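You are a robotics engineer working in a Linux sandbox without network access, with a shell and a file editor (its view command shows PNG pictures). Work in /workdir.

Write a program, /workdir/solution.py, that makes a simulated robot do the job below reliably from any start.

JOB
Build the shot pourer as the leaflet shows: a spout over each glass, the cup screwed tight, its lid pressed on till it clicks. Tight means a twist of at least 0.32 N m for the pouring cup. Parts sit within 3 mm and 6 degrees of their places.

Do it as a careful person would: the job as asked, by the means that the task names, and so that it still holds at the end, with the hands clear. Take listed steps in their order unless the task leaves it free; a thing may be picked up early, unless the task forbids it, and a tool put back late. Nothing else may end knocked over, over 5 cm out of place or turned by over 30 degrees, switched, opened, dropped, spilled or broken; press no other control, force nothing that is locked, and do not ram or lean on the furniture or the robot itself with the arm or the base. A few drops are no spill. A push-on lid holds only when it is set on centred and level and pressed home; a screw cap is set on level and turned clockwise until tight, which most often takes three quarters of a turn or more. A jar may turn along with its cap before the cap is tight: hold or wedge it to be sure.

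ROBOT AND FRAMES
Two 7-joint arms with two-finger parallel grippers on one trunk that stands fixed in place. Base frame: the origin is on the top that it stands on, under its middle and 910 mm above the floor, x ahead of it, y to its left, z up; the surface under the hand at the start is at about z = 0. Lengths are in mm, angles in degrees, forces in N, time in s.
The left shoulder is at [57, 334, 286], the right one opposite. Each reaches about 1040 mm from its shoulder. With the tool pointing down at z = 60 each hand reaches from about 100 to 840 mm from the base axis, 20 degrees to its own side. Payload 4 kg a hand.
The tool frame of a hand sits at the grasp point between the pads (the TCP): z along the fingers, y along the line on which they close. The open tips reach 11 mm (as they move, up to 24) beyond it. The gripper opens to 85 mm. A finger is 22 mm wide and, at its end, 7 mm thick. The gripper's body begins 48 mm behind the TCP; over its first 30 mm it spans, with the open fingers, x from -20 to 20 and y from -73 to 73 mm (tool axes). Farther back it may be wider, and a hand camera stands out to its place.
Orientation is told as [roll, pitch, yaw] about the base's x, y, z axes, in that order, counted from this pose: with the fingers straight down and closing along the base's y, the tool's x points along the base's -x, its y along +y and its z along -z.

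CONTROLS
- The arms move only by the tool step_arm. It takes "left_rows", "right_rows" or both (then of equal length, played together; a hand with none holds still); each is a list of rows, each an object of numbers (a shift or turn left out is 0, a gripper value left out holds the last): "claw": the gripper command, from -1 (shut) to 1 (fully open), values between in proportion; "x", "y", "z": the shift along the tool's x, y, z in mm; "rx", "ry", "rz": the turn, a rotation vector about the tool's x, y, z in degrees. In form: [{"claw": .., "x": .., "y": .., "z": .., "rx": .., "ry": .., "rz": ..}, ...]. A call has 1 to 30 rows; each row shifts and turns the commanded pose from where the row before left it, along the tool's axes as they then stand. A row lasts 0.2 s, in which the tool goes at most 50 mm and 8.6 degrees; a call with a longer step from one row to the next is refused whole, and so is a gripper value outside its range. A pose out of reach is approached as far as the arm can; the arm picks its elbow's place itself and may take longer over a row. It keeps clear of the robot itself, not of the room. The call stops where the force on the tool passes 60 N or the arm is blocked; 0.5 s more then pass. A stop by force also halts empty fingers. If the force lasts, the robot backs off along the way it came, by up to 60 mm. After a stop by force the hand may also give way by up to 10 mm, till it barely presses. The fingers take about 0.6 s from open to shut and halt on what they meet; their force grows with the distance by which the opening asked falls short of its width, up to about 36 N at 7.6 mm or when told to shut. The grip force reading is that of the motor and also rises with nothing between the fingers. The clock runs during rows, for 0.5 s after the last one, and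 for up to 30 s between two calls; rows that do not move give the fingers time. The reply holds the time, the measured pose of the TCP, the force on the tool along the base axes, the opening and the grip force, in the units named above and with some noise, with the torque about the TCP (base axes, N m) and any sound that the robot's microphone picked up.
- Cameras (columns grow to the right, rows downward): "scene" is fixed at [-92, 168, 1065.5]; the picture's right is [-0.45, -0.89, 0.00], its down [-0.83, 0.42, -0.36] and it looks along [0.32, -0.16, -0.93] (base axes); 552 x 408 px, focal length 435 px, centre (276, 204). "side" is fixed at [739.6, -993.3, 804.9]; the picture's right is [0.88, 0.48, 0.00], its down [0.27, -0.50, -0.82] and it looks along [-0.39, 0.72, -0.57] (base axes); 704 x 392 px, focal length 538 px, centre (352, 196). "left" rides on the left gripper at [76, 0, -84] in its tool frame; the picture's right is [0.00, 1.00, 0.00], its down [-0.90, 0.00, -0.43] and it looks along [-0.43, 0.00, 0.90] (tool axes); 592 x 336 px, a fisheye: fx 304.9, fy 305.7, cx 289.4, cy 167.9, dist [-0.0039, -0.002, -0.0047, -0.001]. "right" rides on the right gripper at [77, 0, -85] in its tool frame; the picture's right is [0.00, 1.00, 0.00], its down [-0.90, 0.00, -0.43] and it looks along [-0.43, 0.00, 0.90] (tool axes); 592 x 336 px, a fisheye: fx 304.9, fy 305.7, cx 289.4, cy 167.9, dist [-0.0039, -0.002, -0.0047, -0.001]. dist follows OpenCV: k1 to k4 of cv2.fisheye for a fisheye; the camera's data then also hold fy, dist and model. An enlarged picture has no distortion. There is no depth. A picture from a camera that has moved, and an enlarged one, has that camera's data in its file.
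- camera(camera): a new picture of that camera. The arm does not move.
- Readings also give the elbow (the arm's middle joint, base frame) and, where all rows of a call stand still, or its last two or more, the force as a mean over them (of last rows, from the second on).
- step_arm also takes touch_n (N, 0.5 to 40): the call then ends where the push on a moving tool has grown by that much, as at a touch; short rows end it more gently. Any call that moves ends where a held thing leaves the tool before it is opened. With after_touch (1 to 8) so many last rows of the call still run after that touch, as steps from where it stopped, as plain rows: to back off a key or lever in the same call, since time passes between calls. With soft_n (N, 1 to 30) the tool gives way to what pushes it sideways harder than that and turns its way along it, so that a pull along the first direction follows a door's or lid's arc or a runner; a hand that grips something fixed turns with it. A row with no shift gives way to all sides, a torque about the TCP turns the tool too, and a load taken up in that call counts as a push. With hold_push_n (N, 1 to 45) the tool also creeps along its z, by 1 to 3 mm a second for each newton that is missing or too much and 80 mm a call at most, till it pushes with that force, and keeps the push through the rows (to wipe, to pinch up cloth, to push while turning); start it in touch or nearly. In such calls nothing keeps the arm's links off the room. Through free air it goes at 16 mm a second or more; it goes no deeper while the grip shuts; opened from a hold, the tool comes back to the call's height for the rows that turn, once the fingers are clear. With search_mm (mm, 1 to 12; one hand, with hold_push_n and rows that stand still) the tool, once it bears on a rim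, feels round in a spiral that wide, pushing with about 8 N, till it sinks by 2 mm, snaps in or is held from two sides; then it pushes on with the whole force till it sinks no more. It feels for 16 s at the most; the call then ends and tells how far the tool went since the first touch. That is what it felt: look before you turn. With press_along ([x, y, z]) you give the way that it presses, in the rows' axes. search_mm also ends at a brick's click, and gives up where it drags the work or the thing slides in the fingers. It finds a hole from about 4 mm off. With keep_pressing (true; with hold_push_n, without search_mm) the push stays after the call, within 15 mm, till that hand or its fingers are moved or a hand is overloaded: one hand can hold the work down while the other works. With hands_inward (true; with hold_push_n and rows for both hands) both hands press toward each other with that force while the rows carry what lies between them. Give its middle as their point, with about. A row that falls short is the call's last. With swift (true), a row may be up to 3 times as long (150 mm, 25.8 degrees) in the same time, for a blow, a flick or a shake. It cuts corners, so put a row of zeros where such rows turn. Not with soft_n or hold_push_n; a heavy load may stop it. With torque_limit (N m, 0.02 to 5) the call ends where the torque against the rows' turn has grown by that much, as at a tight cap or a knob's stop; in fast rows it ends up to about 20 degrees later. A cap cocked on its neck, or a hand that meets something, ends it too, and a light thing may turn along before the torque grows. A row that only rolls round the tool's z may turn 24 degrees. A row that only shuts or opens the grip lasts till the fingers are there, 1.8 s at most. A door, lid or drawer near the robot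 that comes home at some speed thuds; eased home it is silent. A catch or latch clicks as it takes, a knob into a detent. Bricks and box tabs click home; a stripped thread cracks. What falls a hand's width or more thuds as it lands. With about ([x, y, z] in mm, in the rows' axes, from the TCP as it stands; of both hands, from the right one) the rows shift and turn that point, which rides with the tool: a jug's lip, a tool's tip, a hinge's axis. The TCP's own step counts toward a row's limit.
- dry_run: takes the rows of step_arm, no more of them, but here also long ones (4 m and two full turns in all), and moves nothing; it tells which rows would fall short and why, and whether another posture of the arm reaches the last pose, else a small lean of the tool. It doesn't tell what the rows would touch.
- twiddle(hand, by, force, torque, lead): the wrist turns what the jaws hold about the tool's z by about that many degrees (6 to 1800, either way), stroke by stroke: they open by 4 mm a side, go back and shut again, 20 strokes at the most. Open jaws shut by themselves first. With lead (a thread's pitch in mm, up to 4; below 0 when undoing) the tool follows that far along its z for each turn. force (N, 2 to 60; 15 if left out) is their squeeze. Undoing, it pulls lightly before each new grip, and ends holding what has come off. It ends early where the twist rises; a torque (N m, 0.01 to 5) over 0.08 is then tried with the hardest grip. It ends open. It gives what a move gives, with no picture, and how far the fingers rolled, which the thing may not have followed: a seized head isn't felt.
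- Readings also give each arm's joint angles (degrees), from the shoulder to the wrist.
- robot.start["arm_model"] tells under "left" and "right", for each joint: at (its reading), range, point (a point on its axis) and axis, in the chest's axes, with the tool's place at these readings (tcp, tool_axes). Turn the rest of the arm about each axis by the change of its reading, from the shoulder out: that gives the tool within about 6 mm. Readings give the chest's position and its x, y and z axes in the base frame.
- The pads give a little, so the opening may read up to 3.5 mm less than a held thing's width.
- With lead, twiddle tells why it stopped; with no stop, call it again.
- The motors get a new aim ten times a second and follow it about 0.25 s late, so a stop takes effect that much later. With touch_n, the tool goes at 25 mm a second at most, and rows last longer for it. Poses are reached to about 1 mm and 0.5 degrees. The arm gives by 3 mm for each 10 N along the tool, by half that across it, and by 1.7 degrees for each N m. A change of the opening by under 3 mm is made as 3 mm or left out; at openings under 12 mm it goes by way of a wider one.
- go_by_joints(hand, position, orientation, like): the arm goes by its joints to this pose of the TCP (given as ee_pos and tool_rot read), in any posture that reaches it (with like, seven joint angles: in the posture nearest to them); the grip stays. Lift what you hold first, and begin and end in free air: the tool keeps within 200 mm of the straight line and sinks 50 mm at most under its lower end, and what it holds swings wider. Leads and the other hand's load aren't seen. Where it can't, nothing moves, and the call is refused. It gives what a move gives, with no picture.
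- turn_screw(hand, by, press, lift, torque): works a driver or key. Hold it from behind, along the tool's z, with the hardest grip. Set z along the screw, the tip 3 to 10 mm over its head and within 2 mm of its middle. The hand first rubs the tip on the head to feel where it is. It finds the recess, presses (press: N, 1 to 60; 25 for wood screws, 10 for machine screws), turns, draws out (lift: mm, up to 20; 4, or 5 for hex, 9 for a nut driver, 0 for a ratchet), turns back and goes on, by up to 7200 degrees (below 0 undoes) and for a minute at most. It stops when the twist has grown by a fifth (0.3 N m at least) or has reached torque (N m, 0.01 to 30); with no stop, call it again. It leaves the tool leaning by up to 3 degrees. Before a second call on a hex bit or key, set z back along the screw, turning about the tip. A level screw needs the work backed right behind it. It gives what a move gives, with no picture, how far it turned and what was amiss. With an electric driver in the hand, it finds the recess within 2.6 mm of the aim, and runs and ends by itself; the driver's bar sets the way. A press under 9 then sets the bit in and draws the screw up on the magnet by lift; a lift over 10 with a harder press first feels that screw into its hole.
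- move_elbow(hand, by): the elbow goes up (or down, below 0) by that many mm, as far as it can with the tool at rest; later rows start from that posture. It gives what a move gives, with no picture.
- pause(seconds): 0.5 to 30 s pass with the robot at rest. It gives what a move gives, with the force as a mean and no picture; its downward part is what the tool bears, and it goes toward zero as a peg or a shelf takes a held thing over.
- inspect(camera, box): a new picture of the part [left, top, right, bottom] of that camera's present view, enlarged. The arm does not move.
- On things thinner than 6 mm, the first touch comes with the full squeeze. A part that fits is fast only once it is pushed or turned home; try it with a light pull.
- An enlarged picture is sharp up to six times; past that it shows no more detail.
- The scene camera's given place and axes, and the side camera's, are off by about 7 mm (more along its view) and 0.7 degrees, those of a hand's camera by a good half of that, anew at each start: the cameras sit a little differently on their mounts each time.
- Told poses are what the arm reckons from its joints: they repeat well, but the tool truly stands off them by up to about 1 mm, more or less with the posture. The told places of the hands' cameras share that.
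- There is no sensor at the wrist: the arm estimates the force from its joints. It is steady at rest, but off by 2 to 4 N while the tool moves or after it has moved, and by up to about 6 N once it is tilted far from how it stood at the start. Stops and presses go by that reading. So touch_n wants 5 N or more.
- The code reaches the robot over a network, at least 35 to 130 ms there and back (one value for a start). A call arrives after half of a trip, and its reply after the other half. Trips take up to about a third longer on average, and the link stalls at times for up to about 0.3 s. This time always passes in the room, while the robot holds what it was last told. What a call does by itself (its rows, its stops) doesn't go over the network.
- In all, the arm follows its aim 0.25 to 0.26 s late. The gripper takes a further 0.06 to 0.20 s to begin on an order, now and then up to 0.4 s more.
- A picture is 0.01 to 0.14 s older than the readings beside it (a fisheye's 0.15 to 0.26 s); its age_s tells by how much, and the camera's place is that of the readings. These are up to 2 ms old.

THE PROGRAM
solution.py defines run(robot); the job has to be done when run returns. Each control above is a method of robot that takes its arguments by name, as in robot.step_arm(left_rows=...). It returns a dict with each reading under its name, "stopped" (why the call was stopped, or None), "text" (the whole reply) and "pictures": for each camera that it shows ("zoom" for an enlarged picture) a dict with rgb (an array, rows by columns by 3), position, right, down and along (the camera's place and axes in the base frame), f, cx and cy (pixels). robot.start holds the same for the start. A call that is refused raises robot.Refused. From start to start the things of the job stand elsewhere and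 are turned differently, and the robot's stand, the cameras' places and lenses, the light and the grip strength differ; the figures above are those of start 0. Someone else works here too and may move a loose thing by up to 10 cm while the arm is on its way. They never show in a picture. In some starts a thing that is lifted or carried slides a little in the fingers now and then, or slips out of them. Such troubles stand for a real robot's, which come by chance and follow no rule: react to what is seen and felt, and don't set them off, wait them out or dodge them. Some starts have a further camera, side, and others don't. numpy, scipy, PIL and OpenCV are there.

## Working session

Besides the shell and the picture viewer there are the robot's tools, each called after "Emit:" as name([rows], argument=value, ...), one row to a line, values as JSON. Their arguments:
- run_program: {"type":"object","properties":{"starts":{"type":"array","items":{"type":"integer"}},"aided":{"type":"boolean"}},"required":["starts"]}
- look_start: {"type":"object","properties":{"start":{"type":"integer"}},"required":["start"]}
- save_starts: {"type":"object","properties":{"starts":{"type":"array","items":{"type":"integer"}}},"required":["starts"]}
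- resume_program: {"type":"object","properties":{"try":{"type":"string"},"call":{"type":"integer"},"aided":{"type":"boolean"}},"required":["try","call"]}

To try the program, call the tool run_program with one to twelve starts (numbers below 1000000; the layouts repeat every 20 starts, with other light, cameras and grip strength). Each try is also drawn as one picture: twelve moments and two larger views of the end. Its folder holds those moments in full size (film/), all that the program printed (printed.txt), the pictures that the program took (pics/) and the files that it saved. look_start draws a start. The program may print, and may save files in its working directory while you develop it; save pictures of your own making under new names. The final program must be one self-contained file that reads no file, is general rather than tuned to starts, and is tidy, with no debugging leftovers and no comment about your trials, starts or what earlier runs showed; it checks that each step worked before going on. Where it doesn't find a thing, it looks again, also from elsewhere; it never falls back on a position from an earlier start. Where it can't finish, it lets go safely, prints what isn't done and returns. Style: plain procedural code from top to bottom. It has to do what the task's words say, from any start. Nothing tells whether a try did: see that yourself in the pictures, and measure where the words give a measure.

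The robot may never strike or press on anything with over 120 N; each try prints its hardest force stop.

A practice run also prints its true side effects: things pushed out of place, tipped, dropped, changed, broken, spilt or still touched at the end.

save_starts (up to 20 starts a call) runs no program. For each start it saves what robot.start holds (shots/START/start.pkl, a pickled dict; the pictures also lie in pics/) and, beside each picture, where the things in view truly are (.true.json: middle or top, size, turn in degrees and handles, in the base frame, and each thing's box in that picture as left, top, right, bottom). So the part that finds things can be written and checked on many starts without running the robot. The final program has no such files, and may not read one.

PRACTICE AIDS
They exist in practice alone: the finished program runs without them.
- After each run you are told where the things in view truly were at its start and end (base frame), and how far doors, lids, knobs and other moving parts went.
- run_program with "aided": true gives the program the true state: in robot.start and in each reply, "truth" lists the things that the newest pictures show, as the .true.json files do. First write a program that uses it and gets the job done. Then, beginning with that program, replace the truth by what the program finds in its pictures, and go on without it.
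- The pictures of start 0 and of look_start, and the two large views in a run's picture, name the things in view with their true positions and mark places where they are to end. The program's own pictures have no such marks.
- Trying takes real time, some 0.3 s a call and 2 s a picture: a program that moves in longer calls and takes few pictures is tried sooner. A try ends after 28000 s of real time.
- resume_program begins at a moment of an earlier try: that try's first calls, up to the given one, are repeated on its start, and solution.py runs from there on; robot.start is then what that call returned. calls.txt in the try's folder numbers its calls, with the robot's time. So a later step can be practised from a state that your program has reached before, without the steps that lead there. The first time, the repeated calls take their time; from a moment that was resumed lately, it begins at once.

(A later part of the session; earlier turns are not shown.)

```bash
cd /workdir && cat src/30_fit.py src/35_find.py
```

```text
# ---------------------------------------------------------------- fitting shapes to pictures

def told_frame(picture):
    frame = shift(*picture["position"])
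    axes = np.column_stack([picture[key] for key in ("right", "down", "along")])
    frame[:3, :3] = Rotation.from_matrix(axes).as_matrix()
    return frame


def prepare(picture, frame, fingers):
    """A view: a picture's slopes and tints, with its camera's true frame and the fingers that stand in it."""
    rgb = picture["rgb"].astype(np.float32)
    smooth = cv2.GaussianBlur(np.sqrt(rgb + 4), (0, 0), 1.0)
    stressed = 2.5 * smooth - 1.5 * smooth.mean(axis=2, keepdims=True)
    dx, dy = (cv2.Sobel(stressed, cv2.CV_32F, *order, scale=1 / 8) for order in ((1, 0), (0, 1)))
    red, green, blue = np.log(cv2.GaussianBlur(rgb, (0, 0), 1.0) + 22).transpose(2, 0, 1)
    hue = red - green - 0.7 * (green - blue) + 0.035
    tints = np.clip(np.dstack([0 * hue, np.minimum(-hue, green - blue - 0.14), hue]) / 0.18, -0.2, 1.5)
    return {"frame": frame, "f": picture["f"], "centre": np.array([picture["cx"], picture["cy"]]) - 0.5,
            "size": np.array(hue.shape[::-1]), "fingers": fingers, "dx": dx, "dy": dy, "tints": tints,
            "grain": max(0.02, float(np.percentile(length(dx[::4, ::4]), 35)))}


def project(view, points):
    seen = carry(inverse(view["frame"]), points)
    return view["f"] * seen[..., :2] / np.maximum(seen[..., 2:], 1) + view["centre"]


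def sample(image, pixels):
    pixels = pixels.astype(np.float32)
    return cv2.remap(image, pixels[..., 0], pixels[..., 1], cv2.INTER_LINEAR, borderMode=cv2.BORDER_REPLICATE)


def hidden(eye, points, faces):
    """Which points have one of these four-cornered faces between them and the eye."""
    corners = (faces - eye).astype(np.float32)
    normals = np.cross(corners[:, 2] - corners[:, 0], corners[:, 3] - corners[:, 1])
    depths = np.sum(normals * corners[:, 0], axis=1)
    corners, normals, depths = corners[depths < 0], normals[depths < 0], depths[depths < 0]
    rays = (points - eye).astype(np.float32)
    covered = (rays - 1.2 * unit(rays)) @ normals.T < depths
    for k in range(4):
        covered &= rays @ np.cross(corners[:, k], corners[:, (k + 1) % 4]).T <= 0
    return covered.any(axis=1)


def visible_edges(view, shape, pose, screens=()):
    """The edge samples of a shape that a view shows; screens are faces that stand in the way.

    Each has a point, a direction, the way out across it, a weight and, on the shape's outline, a tint."""
    eye = carry(inverse(pose), view["frame"][:3, 3])
    edges = shape["edges"]
    facing = np.array([np.sum(edges[:, k:k + 3] * (eye - edges[:, :3]), axis=1) > 0 for k in (6, 9)])
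    pixels = project(view, carry(pose, edges[:, :3]))
    inside = np.all((pixels > 5) & (pixels < view["size"] - 6), axis=1)
    edges = edges[inside & facing.any(axis=0) & ((edges[:, 12] > 0) | ~facing.all(axis=0))]
    edges = edges[::len(edges) // 500 + 1]
    faces = np.concatenate([shape["faces"], *(carry(inverse(pose), s) for s in (view["fingers"], *screens))])
    edges = edges[~hidden(eye, edges[:, :3], faces)]
    across = np.cross(edges[:, 3:6], unit(edges[:, :3] - eye))
    out = unit(across) * np.sign(np.sum(across * (edges[:, 6:9] + edges[:, 9:12]), axis=1, keepdims=True) + 1e-9)
    tints = edges[:, 13] * ~hidden(eye, 3 * (edges[:, :3] + 1.5 * out) - 2 * eye, shape["faces"])
    return np.column_stack([edges[:, :6], out, length(across) * np.where(tints > 0, 1, 0.7), tints])


def find_edges(view, edges, pose, reach):
    """For each sample: its pixel, its normal, the offset to the best edge nearby, that edge's strength."""
    points = carry(pose, edges[:, :3])
    pixels = project(view, points)
    along, out = (project(view, points + 0.1 * edges[:, k:k + 3] @ pose[:3, :3].T) - pixels for k in (3, 6))
    along = unit(along)
    normals = unit(out - along * np.sum(out * along, axis=1, keepdims=True))
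    steps = np.arange(-np.ceil(2 * reach) - 2, np.ceil(2 * reach) + 3)
    spots = pixels[:, None] + steps[:, None] * normals[:, None]
    dx, dy, tints = (sum(sample(view[key], spots + k * along[:, None]) for k in (-2, 0, 2)) / 3
                     for key in ("dx", "dy", "tints"))
    across = length(dx * normals[:, None, :1] + dy * normals[:, None, 1:])
    lengthwise = length(dx * along[:, None, :1] + dy * along[:, None, 1:])
    before, middle, after = across[:, :-2], across[:, 1:-1], across[:, 2:]
    strength = np.maximum(middle - 1.5 * lengthwise[:, 1:-1], 0) / view["grain"]
    strength = strength ** 2 / (strength ** 2 + 9) * ((middle >= before) & (middle > after))
    rows = np.arange(len(edges))
    tint = tints[rows, :, edges[:, 10].astype(int)]
    strength *= np.where(edges[:, 10:] > 0, np.clip(0.5 + (tint[:, :-2] - tint[:, 2:]) / 0.15, 0.1, 1), 1)
    offsets = steps[1:-1] + np.clip((after - before) / (2 * (2 * middle - before - after) + 1e-9), -0.5, 0.5)
    best = np.argmax(strength * middle ** 0.3 * np.exp(-0.5 * (offsets / reach) ** 2), axis=1)
    return pixels, normals, offsets[rows, best], strength[rows, best]


def fit(shape, pose, views, spread, reach=3.0, screens=(), pivot=None):
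    """Moves a shape till its edges lie on those of the views; gives its pose and the share that matches.

    spread tells how far the pose may be off along and about the axes of pivot (its own, if there is none);
    reach is the first search width in mm."""
    pivot = pose if pivot is None else pivot
    spread, offset, total = np.array(spread, float), inverse(pivot) @ pose, np.zeros(6)
    trials = [inverse(offset) @ nudge(0.01 * axis) @ offset for axis in np.eye(6)]
    for number, width in enumerate(np.geomspace(reach, 0.35, 12)):
        if number % 4 == 0:
            shown = [(view, visible_edges(view, shape, pose, screens)) for view in views]
            shown = [(view, edges) for view, edges in shown if len(edges) > 8]
        if not shown:
            return pose, 0.0
        table = []
        for view, edges in shown:
            size = length(carry(pose, edges[:, :3].mean(axis=0)) - view["frame"][:3, 3]) / view["f"]
            pixels, normals, offsets, strengths = find_edges(view, edges, pose, max(1.2, width / size))
            moved = np.array([project(view, carry(pose @ trial, edges[:, :3])) - pixels for trial in trials])
            table.append([offsets * size, strengths, edges[:, 9], np.full(len(edges), size),
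                          *np.sum(moved * normals, axis=2) * size / 0.01])
        offsets, strengths, weights, sizes, *slopes = np.hstack(table)
        slopes, step, blur = np.array(slopes), np.zeros(6), np.hypot(width, 0.7 * sizes)
        for soft in (1.0, 0.7, 0.5, 0.5):
            trust = 2 * weights * strengths / (1 + ((offsets - step @ slopes) / (soft * blur)) ** 2) ** 2 / (0.5 + blur) ** 2
            step = np.linalg.solve(slopes * trust @ slopes.T + np.diag(spread ** -2),
                                   slopes @ (trust * offsets) - total / spread ** 2)
        total += step
        pose = pivot @ nudge(total) @ offset
    return pose, float(np.average(strengths * np.exp(-0.5 * ((offsets - step @ slopes) / blur) ** 2), weights=weights))


# ---------------------------------------------------------------- finding the parts

GRID, CORNER, CELLS = 2.5, np.array([-80, -340]), (440, 680)
GROUND = np.dstack((np.mgrid[:CELLS[0], :CELLS[1]] + CORNER[:, None, None]) * GRID)
TINTS = {"base": GOLD, "hub": GOLD, "cup": GOLD, "glass": GOLD, "column": COPPER, "spout": COPPER, "lid": COPPER}
TINTED = {kind: shape["skin"][shape["skin"][:, 6] == TINTS[kind]] for kind, shape in SHAPES.items()}
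TINTED["glass"] = TINTED["glass"][length(TINTED["glass"][:, :2]) > 19.9]  # the wall dulls the inside of the band
SYMMETRY = {"base": 60, "column": 60, "hub": 60, "spout": 360, "glass": 0, "cup": 0, "lid": 0}
TIPPED = {"column": [turn(y=90)], "glass": [turn(y=84)], "cup": [turn(y=106)], "lid": [turn(y=129)],
          "spout": [turn(x=90), turn(x=-90), turn(x=180)], "hub": [turn(y=18)]}
COUNTS = {"column": 1, "hub": 1, "glass": 6, "spout": 6, "cup": 1, "lid": 1}
MATCH = 0.42


def points_of(part):
    return carry(part["pose"], SHAPES[part["kind"]]["skin"][:, :3])


def faces_of(parts):
    return [carry(part["pose"], SHAPES[part["kind"]]["faces"]) for part in parts]


def middle(part):
    points = carry(part["pose"], SHAPES[part["kind"]]["skin"][::9, :3])
    return (points.min(axis=0) + points.max(axis=0)) / 2


def stood(kind, attitude):
    """The pose in which a part, turned so, rests with its middle over the origin."""
    part = {"kind": kind, "pose": attitude}
    return shift(*-middle(part)[:2], -points_of(part)[:, 2].min()) @ attitude


def ways_to_rest(kind):
    upright = [turn(z=yaw) for yaw in range(0, SYMMETRY[kind] or 1, 5 if kind == "base" else 15)]
    yaws = range(0, 360, 45 if kind in ("hub", "cup", "lid") else 15)
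    tipped = [turn(z=yaw) @ attitude for attitude in TIPPED.get(kind, ()) for yaw in yaws]
    return [stood(kind, attitude) for attitude in upright + tipped]


RESTS = {kind: ways_to_rest(kind) for kind in SHAPES}


def cast(view, points, level):
    """The cells of the ground grid in front of which a view sees these points."""
    eye = view["frame"][:3, 3]
    rays = points - eye
    return np.round((eye[:2] + rays[:, :2] * (level - eye[2]) / np.minimum(rays[:, 2:], -1)) / GRID).astype(int) - CORNER


def floor_at(desk, points):
    """The height of the board, or of the counter beside it, under these points."""
    on_board = np.all(abs(carry(inverse(desk), points)[..., :2]) < np.divide(BOARD[:2], 2), axis=-1)
    return desk[2, 3] - BOARD[2] * ~on_board


def likelihood(pose):
    """Parts lie on their side less often than they stand, and seldom upside down."""
    return np.interp(lean(pose), (20, 95, 105), (1, 0.97, 0.8))


def grounded(part, view, desk):
    """A part, slid along its line of sight till it rests on the board or the counter."""
    points, ray = points_of(part), part["pose"][:3, 3] - view["frame"][:3, 3]
    height = np.percentile(points[:, 2] - floor_at(desk, points), 2)
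    return dict(part, pose=shift(*-height * ray / ray[2]) @ part["pose"])


def hints(view, kinds, desk, explained=()):
    """Rough poses of parts of one tint, from those patches of it in a view that no known points explain."""
    level = desk[2, 3] + 15
    pixels = project(view, np.dstack([GROUND, np.full(CELLS, level)]))
    tinted = sample(cv2.GaussianBlur(view["tints"][..., TINTS[kinds[0]]], (0, 0), 0.8), pixels).clip(max=1)
    marked = tinted > np.clip(cv2.blur(tinted, (7, 7)) + 0.08, 0.12, 0.6)
    marked &= (abs(GROUND[..., 1] - desk[1, 3]) < BOARD[1] / 2 + 110) & (abs(GROUND[..., 0] - 350) < 370)
    known = np.zeros(CELLS, np.uint8)
    for points in explained:
        known[tuple(np.clip(cast(view, points, level), 0, np.subtract(CELLS, 1)).T)] = 1
    free = np.all((pixels > 0) & (pixels < view["size"] - 1), axis=2) & (cv2.dilate(known, np.ones((4, 4))) == 0)
    tinted *= free
    tiles, counts = np.unique(np.argwhere(marked & free) // 24, axis=0, return_counts=True)
    found = []
    for tile in tiles[counts > 8]:
        for kind in kinds:
            answers = []
            for rest in RESTS[kind]:
                pose = shift(*(tile * 24 + 12 + CORNER) * GRID, desk[2, 3]) @ rest
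                cells = cast(view, carry(pose, TINTED[kind][:, :3]), level)
                low, high = cells.min(axis=0) - 2, cells.max(axis=0) + 3
                if min(low) < 20 or max(high + 20 - CELLS) > 0:
                    continue
                inside = np.zeros(high - low, np.float32)
                inside[tuple((cells - low).T)] = 0.2
                inside[tuple((cells - low)[TINTED[kind][:, 3:6] @ pose[2, :3] > 0.5].T)] = 1
                around = (cv2.dilate(inside, np.ones((5, 5))) > 0).astype(np.float32) - (inside > 0)
                answer = cv2.matchTemplate(tinted[low[0] - 20:high[0] + 20, low[1] - 20:high[1] + 20],
                                           inside / inside.sum() - around / around.sum(), cv2.TM_CCORR)
                best = np.array(np.unravel_index(answer.argmax(), answer.shape)) - 20
                if abs(best).max() < 20 and answer.max() > (0.12 if kind in ("glass", "base") else 0.2):
                    answers.append({"kind": kind, "pose": shift(*best * GRID, 0) @ pose,
                                    "score": answer.max() * inside.sum() ** 0.25 * likelihood(pose)})
            found += [grounded(hint, view, desk) for hint in sorted(answers, key=lambda hint: -hint["score"])[:5]]
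    return found


def share_shown(view, part, screens=()):
    """The share of a part that lies within a view, with nothing in front of it."""
    points = points_of(part)[::23]
    pixels = project(view, points)
    inside = np.all((pixels > 0) & (pixels < view["size"]), axis=1)
    return np.mean(inside & ~hidden(view["frame"][:3, 3], points, np.concatenate([view["fingers"], *screens])))


def tint_match(view, part):
    """How well a part's tinted skin covers a patch of its tint in a view, and is covered by it: 0 to 1."""
    skin = TINTED[part["kind"]]
    points = carry(part["pose"], skin[:, :3])
    pixels = project(view, points).round().astype(int)
    inside = np.all((pixels >= 0) & (pixels < view["size"]), axis=1)
    lit = inside & (skin[:, 3:6] @ part["pose"][2, :3] > 0.5)
    if not lit.any():
        return 0.0
    blank = np.ones(view["size"][::-1], np.uint8)
    blank[pixels[inside, 1], pixels[inside, 0]] = 0
    away = cv2.distanceTransform(blank, cv2.DIST_L2, 3) * length(points[0] - view["frame"][:3, 3]) / view["f"]
    tints = view["tints"][..., TINTS[part["kind"]]]
    own = tints[pixels[lit, 1], pixels[lit, 0]]
    ground, tint = np.median(tints[(away > 3) & (away < 12)]), np.percentile(own, 75)
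    limit = ground + max(0.35 * (tint - ground), 0.1)
    return np.mean(own > limit) * np.sum((tints > limit) & (away < 2)) / (1 + np.sum((tints > limit) & (away < 12)))


def variants(part):
    """Poses that look much like the part's own from above."""
    pose = part["pose"]
    if part["kind"] == "spout":
        about = [turn(x=angle) for angle in (90, 180, 270)] + [turn(y=angle) for angle in (-10, 10)]
        return [pose @ shift(24, 0, 11) @ spin @ shift(-24, 0, -11) for spin in about]
    if part["kind"] in ("hub", "column"):
        level = shift(*carry(pose, (0, 0, 18))) @ turn(z=heading(pose[:3, 0])) @ shift(z=-18)
        return [pose @ turn(z=angle) for angle in (-20, -10, 10, 20, 30)] + ([level] if 5 < lean(pose) < 30 else [])
    if part["kind"] == "glass" and lean(pose) > 45:
        rim = shift(*carry(pose, (0, 0, 52)))
        return [rim @ turn(z=angle) @ inverse(rim) @ pose @ shift(z=slide) for angle in (-7, 7, 173, 187) for slide in (-5, 0, 5)]
    return []


def measured(part, views, others, count):
    """A loose part, fitted anew to so many of the views that show it best."""
    screens = faces_of([other for other in others if length(middle(other) - middle(part)) < 150])
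    shares = [share_shown(view, part, screens) for view in views]
    ranks = np.argsort([length(view["frame"][:3, 3] - middle(part)) / (share + 0.01) for view, share in zip(views, shares)])
    views = [views[k] for k in ranks[:count] if shares[k] > 0.6]
    shape, near = SHAPES[part["kind"]], 3 if count > 1 else 1.5
    pose, score = fit(shape, part["pose"], views, (near, near, near, 2 * near, 2 * near, 6), 4.0, screens)
    for first in (part["pose"], pose):
        if lean(first) < 7:
            level = shift(*first[:3, 3]) @ turn(z=heading(first[:3, 0]))
            level, level_score = fit(shape, level, views, (3, 3, near / 2, 0.01, 0.01, 6), 4.0, screens)
            if level_score > score - (0.04 if lean(pose) > 0.5 else 0):
                pose, score = level, level_score
    part = {"kind": part["kind"], "pose": pose}
    tint = max((tint_match(view, part) for view in views), default=0)
    return dict(part, score=np.sqrt(score * tint) * likelihood(pose),dbg=(round(score,2),round(float(tint),2)))


def best_of(rivals, views, others, count):
    """The best fit among these rough parts and, while that gets better, among its variants."""
    best = {"score": -1}
    for _ in range(4):
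        better = max((measured(rival, views, others, count) for rival in rivals), key=lambda part: part["score"], default=best)
        if better["score"] < best["score"] + 0.01:
            break
        best = better
        rivals = [best] + [dict(best, pose=pose) for pose in variants(best)]
    return best


def alike(one, other):
    return length(middle(one) - middle(other)) < 5 and gap(one["pose"], other["pose"])[1] < 10


def overlap(one, other):
    """Whether two parts, seen from above, claim the same ground."""
    cells = [set(map(tuple, (points_of(part)[:, :2] // 4).tolist())) for part in (one, other)]
    return len(cells[0] & cells[1]) > 0.2 * min(map(len, cells))


def recognise(views, desk, known, count):
    """The parts that these views show besides the known ones, the large kinds first."""
    found = []
    for kinds in (("hub", "cup"), ("lid", "column", "spout"), ("glass",)):
        explained = [carry(desk, LEAFLET["skin"][:, :3])] + [
            carry(part["pose"], TINTED[part["kind"]][:, :3]) if part["kind"] in ("base", "glass") else points_of(part)
            for part in known + found]
        rough = sorted((hint for view in views for hint in hints(view, kinds, desk, explained)),
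                       key=lambda hint: -hint["score"])
        while rough:
            near = [length(middle(hint) - middle(rough[0])) < 25 for hint in rough]
            rivals = []
            for hint in (hint for hint, close in zip(rough, near) if close):
                sure = [part for part in known + found if part["kind"] == hint["kind"] and part["score"] > 0.6]
                same = [rival for rival in rivals if rival["kind"] == hint["kind"]]
                if len(sure) < COUNTS[hint["kind"]] and len(same) < 4 and not any(alike(hint, rival) for rival in same):
                    rivals.append(hint)
            rough = [hint for hint, close in zip(rough, near) if not close]
            best = best_of(rivals, views, known + found, count)
            if best["score"] > MATCH and all(best["score"] > part["score"] for part in found if overlap(best, part)):
                found = [part for part in found if not overlap(best, part)] + [best]
    return found
```

```bash
cd /workdir && cat src/40_motion.py src/50_look.py
```

```text
# ---------------------------------------------------------------- moving the arms

DOWN = np.diag([-1.0, 1.0, -1.0, 1.0])
SIDE = {"left": 1, "right": -1}
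UPPER_ARM, FOREARM, WRIST = 421.0, 314.0, 310.0
UNTWISTED = [-27, 0, 0, 90, 0, 90, 105]
CLUTTER_HEIGHT, CRUISING_HEIGHT = 250, 60


def note(cell, reply):
    if "clock" in reply:
        cell["reading"] = reply
        cell["heard"] += str(reply.get("heard", ""))
        if reply.get("heard"):trace('HEARD',reply["heard"])
    return reply


def tool(cell, hand):
    """The measured pose of a hand."""
    reading = cell["reading"]
    pose = shift(*reading[hand + "_ee_pos"])
    pose[:3, :3] = Rotation.from_euler("xyz", reading[hand + "_tool_rot"], degrees=True).as_matrix()
    return pose @ DOWN


def hand_at(point, yaw, pitch=0.0):
    return shift(*point) @ turn(z=yaw) @ turn(y=pitch) @ DOWN


def raised(pose, by):
    return shift(z=by) @ pose


def at_height(pose, height):
    return raised(pose, height - pose[2, 3])


def arm_terms(cell, hand, pose):
    """A pose as the arm sees it: the wrist's radius and bearing, the height, the tool's tilt and its roll."""
    upright = pose @ DOWN
    axis = np.cross((0, 0, 1), upright[:3, 2])
    tilt = unit(axis) * lean(upright)
    wrist = carry(pose, (0, 0, -WRIST)) - cell["shoulder"][hand]
    roll = heading((turn(*-tilt) @ upright)[:3, 0]) - heading(wrist)
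    return np.array([length(wrist[:2]), heading(wrist), pose[2, 3], *tilt[:2], (SIDE[hand] * roll + 15) % 360 - 15])


def arc(cell, hand, start, goal):
    """Poses from start to goal, round the shoulder and never through the end of the wrist's travel."""
    first, last = arm_terms(cell, hand, start), arm_terms(cell, hand, goal)
    if gap(start, cell["aim"][hand])[1] < 1:
        rolled = 165 - cell["reading"][hand + "_joint angles"][6]
        first[5] = rolled + wrap(first[5] - rolled)
    if abs(wrap(last[5] - first[5])) < 12:
        last[5] = first[5] + wrap(last[5] - first[5])
    for count in range(1, 200):
        poses = []
        for radius, bearing, height, tilt_x, tilt_y, roll in np.linspace(first, last, count + 1):
            pose = turn(tilt_x, tilt_y) @ turn(z=bearing + SIDE[hand] * roll) @ DOWN
            wrist = cell["shoulder"][hand] + carry(turn(z=bearing), (radius, 0, 0))
            poses.append(shift(*(wrist + WRIST * pose[:3, 2])[:2], height) @ pose)
        if all(np.less(gap(one, other), (45, 8.4)).all() for one, other in zip(poses, poses[1:])):
            return poses[1:]


def line(start, goal, step=40.0):
    """Poses along the straight line from start to goal."""
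    millimetres, degrees = gap(start, goal)
    count = int(max(millimetres / step, degrees / 8)) + 1
    way, spin = goal[:3, 3] - start[:3, 3], turn_of(inverse(start) @ goal)
    return [shift(*way * k / count) @ start @ turn(*spin * k / count) for k in range(1, count + 1)]


def rows_for(start, poses):
    rows = []
    for one, other in zip([start] + poses, poses):
        step = inverse(one) @ other
        rows.append(dict(zip(("x", "y", "z", "rx", "ry", "rz"), map(float, [*step[:3, 3], *turn_of(step)]))))
    return rows


def follow(cell, hand, poses, rest=0, **options):
    """Moves a hand through these poses and stands still for some rows; tells whether it got to the last pose."""
    rows = rows_for(cell["aim"][hand], poses + poses[-1:] * rest)
    for first in range(0, len(rows), 30):
        reply = note(cell, cell["robot"].step_arm(**{hand + "_rows": rows[first:first + 30]}, **options))
        if reply["stopped"]:
            break
    reached = tool(cell, hand)
    arrived = not reply["stopped"] and np.less(gap(reached, poses[-1]), (5, 2.5)).all()
    lag = inverse(poses[-1]) @ reached
    cell["aim"][hand] = poses[-1] @ nudge(0.5 * np.r_[lag[:3, 3], turn_of(lag)]) if arrived else reached
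    return arrived


def set_fingers(cell, hand, opening):
    """Opens or shuts the fingers; gives the opening that they come to."""
    rows = [{"claw": float(np.clip(opening / 42.5 - 1, -1, 1))}]
    return note(cell, cell["robot"].step_arm(**{hand + "_rows": rows}))[hand + "_opening"]


def in_reach(cell, hand, poses):
    """Whether the arm can go through these poses from where it is."""
    picked = [poses[k] for k in np.unique(np.linspace(0, len(poses) - 1, 30).round().astype(int))]
    try:
        reply = cell["robot"].dry_run(**{hand + "_rows": rows_for(cell["aim"][hand], picked)})
    except cell["robot"].Refused:
        return False
    trace('dry',hand,poses[-1][:3,3].round(),reply["text"][:200].split("(row")[-1]) if "fall short" in reply["text"] else 0
    return "fall short" not in reply["text"]


def stretch(cell, hand, pose):
    """How far the elbow or the wrist is past its easy range at a pose, in units that reach 1 near its end."""
    wrist = carry(pose, (0, 0, -WRIST)) - cell["shoulder"][hand]
    span = length(wrist)
    spread = (UPPER_ARM ** 2 + span ** 2 - FOREARM ** 2) / (2 * UPPER_ARM * span)
    slope = np.arcsin(wrist[2] / span) + np.arccos(min(spread, 1))
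    elbow = UPPER_ARM * np.r_[np.cos(slope) * unit(wrist[:2]), np.sin(slope)]
    bend = np.degrees(np.arccos(unit(wrist - elbow) @ pose[:3, 2] * 0.999))
    return max(0, (300 - span) / 45, (span - 640) / 75, (190 - length(wrist[:2])) / 30, (bend - 90) / 15)


def strain(cell, hand, pose):
    """How awkward a pose is for an arm; endless where it can't take it."""
    stretched, tilt, roll = stretch(cell, hand, pose), lean(pose @ DOWN), arm_terms(cell, hand, pose)[5]
    if stretched > 1 or tilt > 70 or not 15 < roll < 320:
        return np.inf
    return tilt + 30 * stretched + 0.5 * max(0, 50 - roll, roll - 285) + 0.1 * max(0, -SIDE[hand] * pose[1, 3])


# ---------------------------------------------------------------- keeping clear of things

def cells_of(points):
    return tuple(np.clip(np.round(points[:, :2] / GRID).astype(int) - CORNER, 0, np.subtract(CELLS, 1)).T)


def height_maps(cell, without=None):
    """Over the ground grid: the heights that nothing may go under, and those that it should stay over."""
    things = np.zeros(CELLS, np.float32)
    clouds = [points_of(part) for part in cell["built"] + cell["loose"] if part is not without]
    for points in clouds + [carry(cell["desk"], LEAFLET["skin"][:, :3])]:
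        np.maximum.at(things, cells_of(points), points[:, 2])
    things[abs(GROUND[..., 1] - cell["desk"][1, 3]) > BOARD[1] / 2 + 95] = CLUTTER_HEIGHT
    things[length(GROUND) < 53] = 55
    things[(GROUND[..., 0] < 71) & (abs(GROUND[..., 1]) < 26)] = 95
    things[(GROUND[..., 0] < 20) & (abs(GROUND[..., 1]) < 22)] = 1000
    for shoulder in cell["shoulder"].values():
        things[length(GROUND - shoulder[:2]) < 50] = shoulder[2] + 60
    floor = floor_at(cell["desk"], np.dstack([GROUND, np.zeros(CELLS)])).astype(np.float32)
    tight = cv2.dilate(np.maximum(things, floor), np.ones((3, 3))) + 1
    roomy = cv2.dilate(things, cv2.getStructuringElement(cv2.MORPH_ELLIPSE, (13, 13)))
    return tight, np.maximum(tight, (roomy + 15) * (roomy > 0))


def box_points(x, y, z, spacing):
    """Points all over a box with these ranges, and over its mirror image across the tool's x."""
    ranges = [np.linspace(*span, int((span[1] - span[0]) / spacing) + 2) for span in (x, y, z)]
    grid = np.stack(np.meshgrid(*ranges, indexing="ij"), axis=-1)
    shell = np.ones(grid.shape[:3], bool)
    shell[1:-1, 1:-1, 1:-1] = False
    return np.vstack([grid[shell], grid[shell] * (1, -1, 1)])


@functools.lru_cache(None)
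def hand_points(*openings):
    """Points all over the gripper, its cameras and the wrist, with the fingers at each of these openings."""
    boxes = [((-20, 20), (0, 74), (-110, -50), 10), ((-46, 46), (0, 46), (-330, -78), 16),
             ((45, 102), (0, 22), (-115, -76), 10), ((-66, -38), (0, 28), (-125, -83), 10),
             ((0, 88), (0, 53), (-168, -136), 14)]
    for opening in openings:
        side, end = opening / 2, tip(opening)
        boxes += [((-11, 11), (side + 4, side + 7), (end - 19, end), 4), ((-13, 13), (side + 4, side + 15), (end - 44, end - 19), 5),
                  ((-20, 20), (side, side + 32), (-52, end - 42), 8)]
    return np.vstack([box_points(*box) for box in boxes])


def crowding(maps, pose, points):
    """How near these points of a tool at this pose come to things; endless where they would touch."""
    points = carry(pose, points)
    cells = cells_of(points)
    if np.any(points[:, 2] < maps[0][cells]):
        return np.inf
    return 4 * np.sqrt(np.sum(points[:, 2] < maps[1][cells]))


def routes(cell, hand, goal, maps):
    """Ways to a pose, the best first: straight up, across as low as is safe, and straight down."""
    start, held = cell["aim"][hand], cell["held"]
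    points = hand_points(round(cell["reading"][hand + "_opening"]))
    if held and held["hand"] == hand:
        points = np.vstack([points, points_of(held)[::3]])
    if length((goal - start)[:2, 3]) > 90:
        maps = [np.maximum(heights, CRUISING_HEIGHT) for heights in maps]
    ways = []
    for height in np.arange(min(start[2, 3], goal[2, 3]), 560, 25):
        up, over = (at_height(pose, max(height, pose[2, 3])) for pose in (start, goal))
        across = arc(cell, hand, up, over)
        between = [pose for one, other in zip([up] + across, across) for pose in line(one, other, 12)]
        cost = max(crowding(maps, raised(pose, -12), points) for pose in between)
        if cost < np.inf:
            awkward = max(stretch(cell, hand, pose) for pose in [up] + across)
            ways.append((cost + 0.2 * height + 200 * max(0, awkward - 1), line(start, up) + across + line(over, goal)))
        if cost == 0:
            break
    return [way for _, way in sorted(ways, key=lambda way: way[0])]


def go(cell, hand, way, rest=2, **options):
    """Follows a way to its end. After a push the arm's aim is a little off, which a second move makes good."""
    arrived = follow(cell, hand, way, rest, **options)
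    if not arrived and not cell["reading"]["stopped"] and gap(cell["aim"][hand], way[-1])[0] < 25:
        trace('  again',(cell['aim'][hand]-way[-1])[:3,3].round(1))
        arrived = follow(cell, hand, line(cell["aim"][hand], way[-1], 10), rest, **options)
    if not arrived:
        raise RuntimeError(f"the {hand} hand did not get where it was sent ({cell['reading'].get('stopped')})")


def twisted(cell, hand):
    """How far the upper arm is twisted; the elbow drifts aside as the arm moves, till a joint runs out of travel."""
    return abs(cell["reading"][hand + "_joint angles"][2])


def move_to(cell, hand, *goals):
    """Takes a hand to the first of these poses that it can reach; gives that pose's number."""
    maps = height_maps(cell)
    for number, goal in enumerate(goals):
        for way in routes(cell, hand, goal, maps)[:3] if strain(cell, hand, goal) < np.inf else ():
            if in_reach(cell, hand, way):
                go(cell, hand, way)
                if twisted(cell, hand) > 35:
                    note(cell, cell["robot"].move_elbow(hand=hand, by=300))
                    trace('  elbow',hand,cell["reading"][hand + "_joint angles"],(tool(cell,hand)-goal)[:3,3].round(1))
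                return number
    raise RuntimeError(f"the {hand} hand has no way to its work")


def parking(hand):
    return hand_at((340, SIDE[hand] * 480, 400), SIDE[hand] * 90)


def park(cell, hand):
    """Takes a hand up and aside, and untwists its arm there."""
    if gap(cell["aim"][hand], parking(hand))[0] > 70:
        move_to(cell, hand, parking(hand), shift(50, 0, -40) @ parking(hand))
    if twisted(cell, hand) > 35:
        position, orientation = (cell["reading"][hand + key] for key in ("_ee_pos", "_tool_rot"))
        note(cell, cell["robot"].go_by_joints(hand=hand, position=position, orientation=orientation, like=UNTWISTED))
        cell["aim"][hand] = tool(cell, hand)
        trace('  untwist',hand,cell["reading"][hand + "_joint angles"])


def travel(cell, hand, *goals):
    """Like move_to, with the other hand sent out of the way first."""
    park(cell, "left" if hand == "right" else "right")
    if twisted(cell, hand) > 70:
        park(cell, hand)
    return move_to(cell, hand, *goals)
# ---------------------------------------------------------------- looking

def picture_of(cell, hand, box):
    """A view of a part of a hand camera's picture, with the tool's pose at that moment."""
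    reply = cell["robot"].inspect(camera=hand, box=[int(edge) for edge in box])
    picture = reply["pictures"]["zoom"]
    told = told_frame(picture)
    pose = told @ inverse(cell["mount"][hand])
    view = prepare(picture, told @ cell["error"][hand], carry(pose, finger_faces(cell["reading"][hand + "_opening"])))
    keep(cell, hand, picture, pose, reply)
    return dict(view, hand=hand, told=told, tool=pose)


def look(cell, hand, points):
    """A view of these points, as far as the middle of a hand camera's picture takes them in."""
    lens = cell["lens"][hand]
    seen = carry(inverse(tool(cell, hand) @ cell["mount"][hand]), points)
    angles = np.arctan2(length(seen[:, :2]), seen[:, 2])
    pixels = (lens["cx"], lens["cy"]) + lens["f"] * angles[:, None] * unit(seen[:, :2])
    low, high = np.array([lens["cx"] - 175, 0]), np.array([lens["cx"] + 175, lens["rows"]])
    return picture_of(cell, hand, [*np.clip(pixels.min(axis=0) - 20, low, high - 80),
                                   *np.clip(pixels.max(axis=0) + 20, low + 80, high)])


def around(point, radius):
    return np.array([point + radius * side[:3, 0] for side in SIX])


def camera_over(cell, hand, point, distance, yaw, pitch):
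    """The pose from which a hand's camera looks straight at a point."""
    pose = hand_at((0, 0, 0), yaw, pitch)
    return shift(*(point - carry(pose @ cell["mount"][hand], (0, 0, distance)))) @ pose


def nearest_turn(pose, like):
    """That one of a six-sided thing's equal poses which is most like the given one."""
    return min((pose @ side for side in SIX), key=lambda other: gap(other, like)[1])


def find_base(cell, views, screens=()):
    """The base's pose in these views, or None."""
    rough = sorted((hint for view in views for hint in hints(view, ["base"], cell["desk"])), key=lambda hint: -hint["score"])
    fits = [fit(SHAPES["base"], shift(*depth * views[0]["frame"][:3, 2]) @ hint["pose"], views, (8, 8, 8, 1, 1, 4), 4.0, screens)
            for hint in rough[:2] for depth in (-7, 0, 7)]
    pose, score = max(fits, key=lambda result: result[1], default=(None, 0))
    return pose if score > 0.5 else None


def calibrate(cell):
    """Looks at the base from several sides with each hand: that gives its pose and how each camera truly sits."""
    sights = []
    for hand in SIDE:
        for roll, pitch, distance in ((75, 15, 430), (165, 0, 310), (255, 20, 300), (120, -10, 330)):
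            places = [sights[0][1][:3, 3]] if sights else [np.array([340, y, 9]) for y in (0, 200, -200)]
            for place in places:
                yaw = heading(place - cell["shoulder"][hand]) + SIDE[hand] * roll
                travel(cell, hand, *(camera_over(cell, hand, place, distance, yaw, share * pitch) for share in (1, 0)))
                view = look(cell, hand, around(place, 135 if sights else 300))
                pose = find_base(cell, [view])
                if pose is not None:
                    sights.append((view, nearest_turn(pose, sights[0][1] if sights else pose)))
                    break
        if sum(view["hand"] == hand for view, _ in sights) < 2:
            raise RuntimeError("the marble base isn't to be seen")
    marks = np.array([ring[:3, 3] for ring in RINGS] + [(0, 0, 40)])

    def unpack(numbers):
        base = shift(*numbers[:2], BOARD[2] + numbers[2]) @ turn(z=numbers[3])
        return base, {"left": nudge(numbers[4:10]), "right": nudge(numbers[10:])}

    def misses(numbers):
        base, errors = unpack(numbers)
        pixels = [project(dict(view, frame=view["told"] @ errors[view["hand"]]), carry(base, marks))
                  - project(view, carry(pose, marks)) for view, pose in sights]
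        return np.r_[np.ravel(pixels), numbers[2] / 0.5, numbers[4:] / np.tile((4, 4, 7, 0.4, 0.4, 0.4), 2)]

    first = sights[0][1]
    result = least_squares(misses, np.r_[first[:2, 3], 0, heading(first[:3, 0]), np.zeros(12)], loss="soft_l1")
    base, cell["error"] = unpack(result.x)
    trace('cal',len(sights),result.x.round(2),np.std(result.fun).round(2))
    cell["built"] = [{"kind": "base", "pose": base, "score": 1}]


def move_built(cell, carrier, pose):
    """Gives a seated part a new pose; what it carries goes with it."""
    riders = {"base": SHAPES, "hub": ("hub", "spout", "cup", "lid"), "cup": ("cup", "lid")}[carrier["kind"]]
    change = pose @ inverse(carrier["pose"])
    for part in cell["built"]:
        if part["kind"] in riders:
            part["pose"] = change @ part["pose"]


def survey(cell):
    """Looks over the whole table with both hands, from other places each time, and lists the loose parts."""
    ahead, aside, height = ((320, 0, 490), (260, 40, 450), (400, -30, 450))[cell["surveys"] % 3]
    cell["surveys"] += 1
    views = []
    for hand in sorted(SIDE, key=lambda hand: gap(cell["aim"][hand], parking(hand))[0] < 70):
        for y, pitch in ((100, 10), (330, 4)):
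            pose = hand_at((0, 0, 0), SIDE[hand] * 90, pitch)
            eye = (ahead, cell["desk"][1, 3] / 2 + SIDE[hand] * (y + aside), height)
            pose = shift(*(eye - carry(pose, cell["mount"][hand][:3, 3]))) @ pose
            travel(cell, hand, pose, shift(50) @ pose)
            views += [picture_of(cell, hand, box) for box in ((100, 0, 330, 215), (250, 0, 480, 215))]
    base = cell["built"][0]["pose"]
    screens = faces_of(cell["built"][1:])
    if fit(SHAPES["base"], base, views, (1, 1, 0.3, 0.01, 0.01, 0.5), 2.0, screens)[1] < 0.45:
        found = find_base(cell, views, screens)
        if found is not None:
            found = shift(*found[:2, 3], base[2, 3]) @ turn(z=heading(found[:3, 0]))
            move_built(cell, cell["built"][0], nearest_turn(found, base))
    if cell["surveys"] == 1:
        starts = [shift(base[0, 3] + 100 + x, base[1, 3] + y, base[2, 3]) for x in (-40, 0, 40) for y in (-50, 0, 50)]
        fits = [fit(DESK, start, views, (40, 40, 0.01, 0.01, 0.01, 3), 25.0) for start in starts]
        cell["desk"] = max(fits, key=lambda result: result[1])[0]
    cell["loose"] = recognise(views, cell["desk"], cell["built"], 1)
    trace('survey',cell["desk"][:2,3].round(),[(p['kind'][:2],int(p['score']*100),*middle(p)[:2].astype(int).tolist(),int(lean(p['pose']))) for p in cell["loose"]])


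def look_over(cell, view):
    """Brings the loose parts that a view shows up to date; where one is gone, seeks it in the view."""
    kept, gone = [], False
    for part in cell["loose"]:
        others = [other for other in cell["built"] + cell["loose"] if other is not part]
        if share_shown(view, part, faces_of(others)) > 0.9:
            part = best_of([part], [view], others, 1)
        if part["score"] > MATCH:
            kept.append(part)
        else:
            gone = True
            trace('gone',part['kind'],middle(part).round(),part.get('dbg'))
    cell["loose"] = kept + (recognise([view], cell["desk"], cell["built"] + kept, 1) if gone else [])
```

```bash
cd /workdir && cat src/60_plan.py src/90_run.py
```

```text
# ---------------------------------------------------------------- choosing grips and places

ROUND = range(0, 360, 15)
PLAY = 6


def grips(contact, width, yaws, pitches, depths, seats=False):
    """Poses of the tool on a part: leaning by a pitch, with the fingertips so deep beyond a contact point."""
    return [{"frame": contact @ turn(z=yaw) @ turn(y=pitch) @ DOWN @ shift(z=depth - tip(width)), "width": width,
             "open": min(85, width + 2 * PLAY + 7 * (width > 60)), "seats": seats, "cost": 6 * (max(depths) - depth)}
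            for yaw in yaws for pitch in pitches for depth in depths]


def either_way(*angles):
    return [sign * angle for angle in angles for sign in (1, -1)]


GRIPS = {
    "column": grips(shift(z=62), 26, range(30, 360, 60), [0], [13], seats=True)
    + grips(shift(z=62), 26, range(30, 360, 60), either_way(15, 30), [13])
    + grips(shift(z=55), 30, range(0, 360, 60), either_way(45, 60, 75, 90), [9, 4]),
    "hub": grips(shift(z=33), 26, ROUND, [0], [9], seats=True) + grips(shift(z=33), 26, ROUND, either_way(15), [7]),
    "glass": grips(shift(z=52.5), 44, ROUND, [0], [12], seats=True)
    + grips(shift(z=52.5), 44, ROUND, either_way(12, 24, 42, 56, 70, 84, 98), [10]),
    "spout": grips(shift(z=12), 18, (0, 180), [0], [7, 4, 1], seats=True)
    + grips(shift(z=12), 18, (0, 180), either_way(12, 24, 36), [5, 2])
    + grips(shift(24.3, 0, 9), 66, (90, 270), either_way(65, 78, 90, 102, 155), [6, 4, 2.5])
    + [grip for side in (90, -90) for grip in grips(shift(z=9.6) @ turn(x=side), 19, (0, 180), [0, *either_way(12, 24, 36)], [5, 2, -1])],
    "cup": grips(shift(z=84), 56, ROUND, [0], [12], seats=True) + grips(shift(z=80), 56, ROUND, either_way(20, 53), [12]),
    "lid": grips(shift(z=28), 22, ROUND, [0], [10], seats=True) + grips(shift(z=28), 22, ROUND, either_way(20, 65), [6]),
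}

# For each kind: what carries it, its seats on that, how far it slides in, and how far over its seat it may then stay.
SEATS = {
    "column": ("base", [shift(z=20.1)], 20.0, 3.0),
    "hub": ("base", [shift(z=78.6)], 15.7, 3.0),
    "glass": ("base", [ring @ shift(z=2.1) for ring in RINGS], 3.5, 1.8),
    "spout": ("hub", PEGS, 12.8, 6.0),
    "cup": ("hub", [shift(z=40.2)], 10.8, 8.0),
    "lid": ("cup", [shift(z=88.0)], 8.0, 5.5),
}


def built(cell, kind):
    return [part for part in cell["built"] if part["kind"] == kind]


def due(cell):
    """The kind whose turn it is, or None when all parts are seated."""
    return next((kind for kind, count in COUNTS.items() if len(built(cell, kind)) < count), None)


def over_peg(seat, side, apart=0.0, dip=0.0, tilt=22.0):
    """A spout's pose with an outer corner of its hole lowest: so far off the peg's top corner, and so far under it."""
    return (seat @ shift(4.5 + apart, side * (4.5 + apart), SEATS["spout"][2] - dip) @ turn(-side * tilt, tilt)
            @ shift(-4.86, -side * 4.86))


def effort(cell, hand, pose, grip, maps, backs=(0, 25, 50)):
    """What it costs to have the hand at a pose with this grip, and to draw it back from there."""
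    cost = strain(cell, hand, pose)
    for back in backs:
        if cost < np.inf:
            cost += crowding(maps, pose @ shift(z=-back), hand_points(grip["width"], grip["open"])) / (1 + back / 25)
    return cost


def seat_options(cell, hand, kind, grip, maps):
    """The free seats for a part in this grip as (cost, pose on its carrier), the cheapest first."""
    if kind != due(cell) or not grip["seats"]:
        return []
    carrier, options = built(cell, SEATS[kind][0])[0]["pose"], []
    for seat in SEATS[kind][1]:
        if all(gap(carrier @ seat, part["pose"])[0] > 10 for part in built(cell, kind)):
            for spin in range(0, 360, SYMMETRY[kind] or 15):
                pose = carrier @ seat @ turn(z=spin) @ grip["frame"]
                cost = effort(cell, hand, pose, grip, maps, [0])
                if kind == "glass":
                    cost += 40 * (1 - pose[:2, 0] @ unit((carrier @ seat)[:2, 3] - carrier[:2, 3]))
                if kind == "spout":
                    cost += min(strain(cell, hand, over_peg(carrier @ seat, side) @ grip["frame"]) for side in (1, -1)) / 2
                options.append((cost, seat @ turn(z=spin)))
    return sorted((option for option in options if option[0] < np.inf), key=lambda option: option[0])


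def free_spots(cell, hand, maps):
    """A few points on the board with much room round them, where this hand works well."""
    bare = abs(maps[0] - cell["desk"][2, 3] - 1) < 0.5
    room = cv2.distanceTransform(bare.astype(np.uint8), cv2.DIST_L2, 5) * GRID
    merit = np.minimum(room, 100) - 0.2 * length(GROUND - (370, SIDE[hand] * 280)) - 1000 * (room < 45)
    spots = []
    while len(spots) < 3 and merit.max() > -500:
        spots.append(np.r_[GROUND[np.unravel_index(merit.argmax(), CELLS)], cell["desk"][2, 3]])
        merit[length(GROUND - spots[-1][:2]) < 50] = -1000
    return spots


def rest_options(cell, hand, kind, grip, maps, spots):
    """Ways to put a part in this grip down on the board as (cost, pose), the cheapest first.

    Upright is best. A spout rights itself from a small tilt. Lying is good only if the next grip can stand it up."""
    attitudes = [np.eye(4)] + [turn(x=angle) for angle in either_way(20) if kind == "spout"]
    options = []
    for attitude in attitudes + [tipped for tipped in TIPPED[kind] if 45 < lean(tipped) < 120]:
        if not SYMMETRY[kind] or kind == "column" and lean(attitude) > 45:
            spins = [turn(z=spin) for spin in range(0, 360, SYMMETRY[kind] or 15)]
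            attitude = min((attitude @ spin for spin in spins), key=lambda turned: round(lean(turned @ grip["frame"] @ DOWN)))
        if lean(attitude @ grip["frame"] @ DOWN) > 70 or abs((attitude @ grip["frame"])[2, 1]) > 0.3:
            continue
        lying, rest = lean(attitude) > 45, stood(kind, attitude)
        rightings = [other for other in GRIPS[kind] if 30 < lean(other["frame"] @ DOWN) < 70
                     and lean(attitude @ other["frame"] @ DOWN) < 55 and abs((attitude @ other["frame"])[2, 1]) < 0.1]
        for pose in (shift(*spot) @ turn(z=yaw) @ rest for spot in spots for yaw in range(0, 360, 30)):
            cost = effort(cell, hand, pose @ grip["frame"], grip, maps) + 0.5 * lean(attitude)
            if lying and cost < np.inf:
                cost += 200 + min((effort(cell, hand, pose @ other["frame"], other, maps) for other in rightings), default=np.inf)
            options.append((cost, pose))
    return sorted((option for option in options if option[0] < np.inf), key=lambda option: option[0])


def plans_for(cell, part, aside):
    """Ways to take a part as (cost, part, hand, grip): so as to seat it at once or, if asked for, to set it aside."""
    maps, plans = height_maps(cell, without=part), []
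    for hand in SIDE:
        picks = []
        for grip in GRIPS[part["kind"]]:
            pose = part["pose"] @ grip["frame"]
            if pose[2, 2] < -0.4 and abs(pose[2, 1]) < 0.45:
                distance, angle = gap(cell["aim"][hand], pose)
                failures = sum(hand == other and np.less(gap(pose, tried), (15, 20)).all() for other, tried in cell["failed"])
                cost = effort(cell, hand, pose, grip, maps) + grip["cost"] + 0.03 * distance + 0.08 * angle + 160 * failures
                picks.append((cost, grip))
        picks = sorted((pick for pick in picks if pick[0] < np.inf), key=lambda pick: pick[0])
        for cost, grip in [pick for pick in picks if pick[1]["seats"]][:6]:
            plans += [(cost + more, part, hand, grip) for more, _ in seat_options(cell, hand, part["kind"], grip, maps)[:1]]
        if aside:
            spots = free_spots(cell, hand, maps)
            for cost, grip in picks[:24]:
                plans += [(300 + cost + more, part, hand, grip)
                          for more, _ in rest_options(cell, hand, part["kind"], grip, maps, spots)[:1]]
    return plans


def best_plan(cell, parts):
    """The cheapest plan for one of these parts, as (part, hand, grip), or None."""
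    for aside in (False, True):
        plans = [plan for part in parts for plan in plans_for(cell, part, aside)]
        if plans:
            cost, part, hand, grip = min(plans, key=lambda plan: plan[0] - 50 * plan[1]["score"])
            if aside or cost < 300:
                pose = part["pose"] @ grip["frame"]
                trace('plan',part['kind'],hand,int(cost),'seat' if grip['seats'] and cost<300 else 'aside',pose[:3,3].round(),'lean',int(lean(pose@DOWN)),'w',grip['width'])
                return part, hand, grip
    return None


def next_plan(cell):
    """A plan for a part whose turn it is or, where none can be gripped, for one that lies in its way."""
    wanted = [part for part in cell["loose"] if part["kind"] == due(cell)]
    in_the_way = [other for other in cell["loose"] if other["kind"] != due(cell)
                  and any(length((middle(other) - middle(part))[:2]) < 125 for part in wanted)]
    plan = best_plan(cell, wanted) or best_plan(cell, in_the_way)
    if plan is None:
        raise RuntimeError("no hand can get hold of it" if wanted else "none is to be seen")
    return plan


# ---------------------------------------------------------------- the job

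def free_hands(cell):
    """Lifts the hands clear of whatever they are at, and puts down what is still held."""
    note(cell, cell["robot"].pause(seconds=1.0))
    if cell["held"] and cell["reading"][cell["held"]["hand"] + "_opening"] < 8:
        cell["held"] = None
    for hand in SIDE:
        aim = cell["aim"][hand] = tool(cell, hand)
        if aim[2, 3] < 250:
            follow(cell, hand, line(aim, raised(aim, 50), 15), rest=2)
    if cell["held"]:
        look_at_held(cell, strict=False)
        set_aside(cell)


def take_stock(cell):
    """Finds out afresh where everything is."""
    cell["failed"] += [cell["trying"]] if cell["trying"] else []
    cell["trying"] = None
    free_hands(cell)
    if not cell["built"]:
        calibrate(cell)
    survey(cell)


def work_on(cell):
    """Takes the next part, and seats it or puts it where it can be gripped better."""
    plan = close_in(cell, next_plan(cell))
    if plan:
        pick(cell, *plan)
        options = seat_options(cell, plan[1], plan[0]["kind"], held_grip(cell), height_maps(cell))
        if options:
            seat(cell, [pose for _, pose in options[:8]])
        else:
            set_aside(cell)


def new_cell(robot):
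    """All that the program knows of the robot and the table."""
    start = robot.start
    cell = {"robot": robot, "reading": start, "heard": "", "built": [], "loose": [], "held": None, "surveys": 0,
            "trying": None, "failed": [], "desk": shift(440, 0, BOARD[2]), "error": {hand: np.eye(4) for hand in SIDE}}
    cell["shoulder"] = {hand: np.add(start["arm_model"][hand]["point"][1], start["chest position"]) for hand in SIDE}
    cell["aim"] = {hand: tool(cell, hand) for hand in SIDE}
    cell["mount"] = {hand: inverse(tool(cell, hand)) @ told_frame(start["pictures"][hand]) for hand in SIDE}
    cell["lens"] = {hand: dict(start["pictures"][hand], rgb=None, rows=len(start["pictures"][hand]["rgb"])) for hand in SIDE}
    return cell


def run(robot):
    cell, sure, mishaps = new_cell(robot), False, 0
    for _ in range(70):
        if not due(cell) or mishaps > 15:
            break
        try:
            if not sure:
                take_stock(cell)
            sure = True
            work_on(cell)
        except Exception as trouble:
            print(f"Trouble with the {due(cell)}: {trouble}")
            trace('MISHAP',due(cell),trouble,'' if isinstance(trouble,RuntimeError) else __import__('traceback').format_exc())
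            sure, mishaps = False, mishaps + 1
    try:
        if due(cell):
            free_hands(cell)
        for hand in SIDE:
            park(cell, hand)
    except Exception as trouble:
        print(f"The hands could not be cleared: {trouble}")
    lacking = [f"{count - len(built(cell, kind))} x {kind}" for kind, count in COUNTS.items() if len(built(cell, kind)) < count]
    print("Not done: " + ", ".join(lacking) if lacking else "The shot pourer is built.")
```

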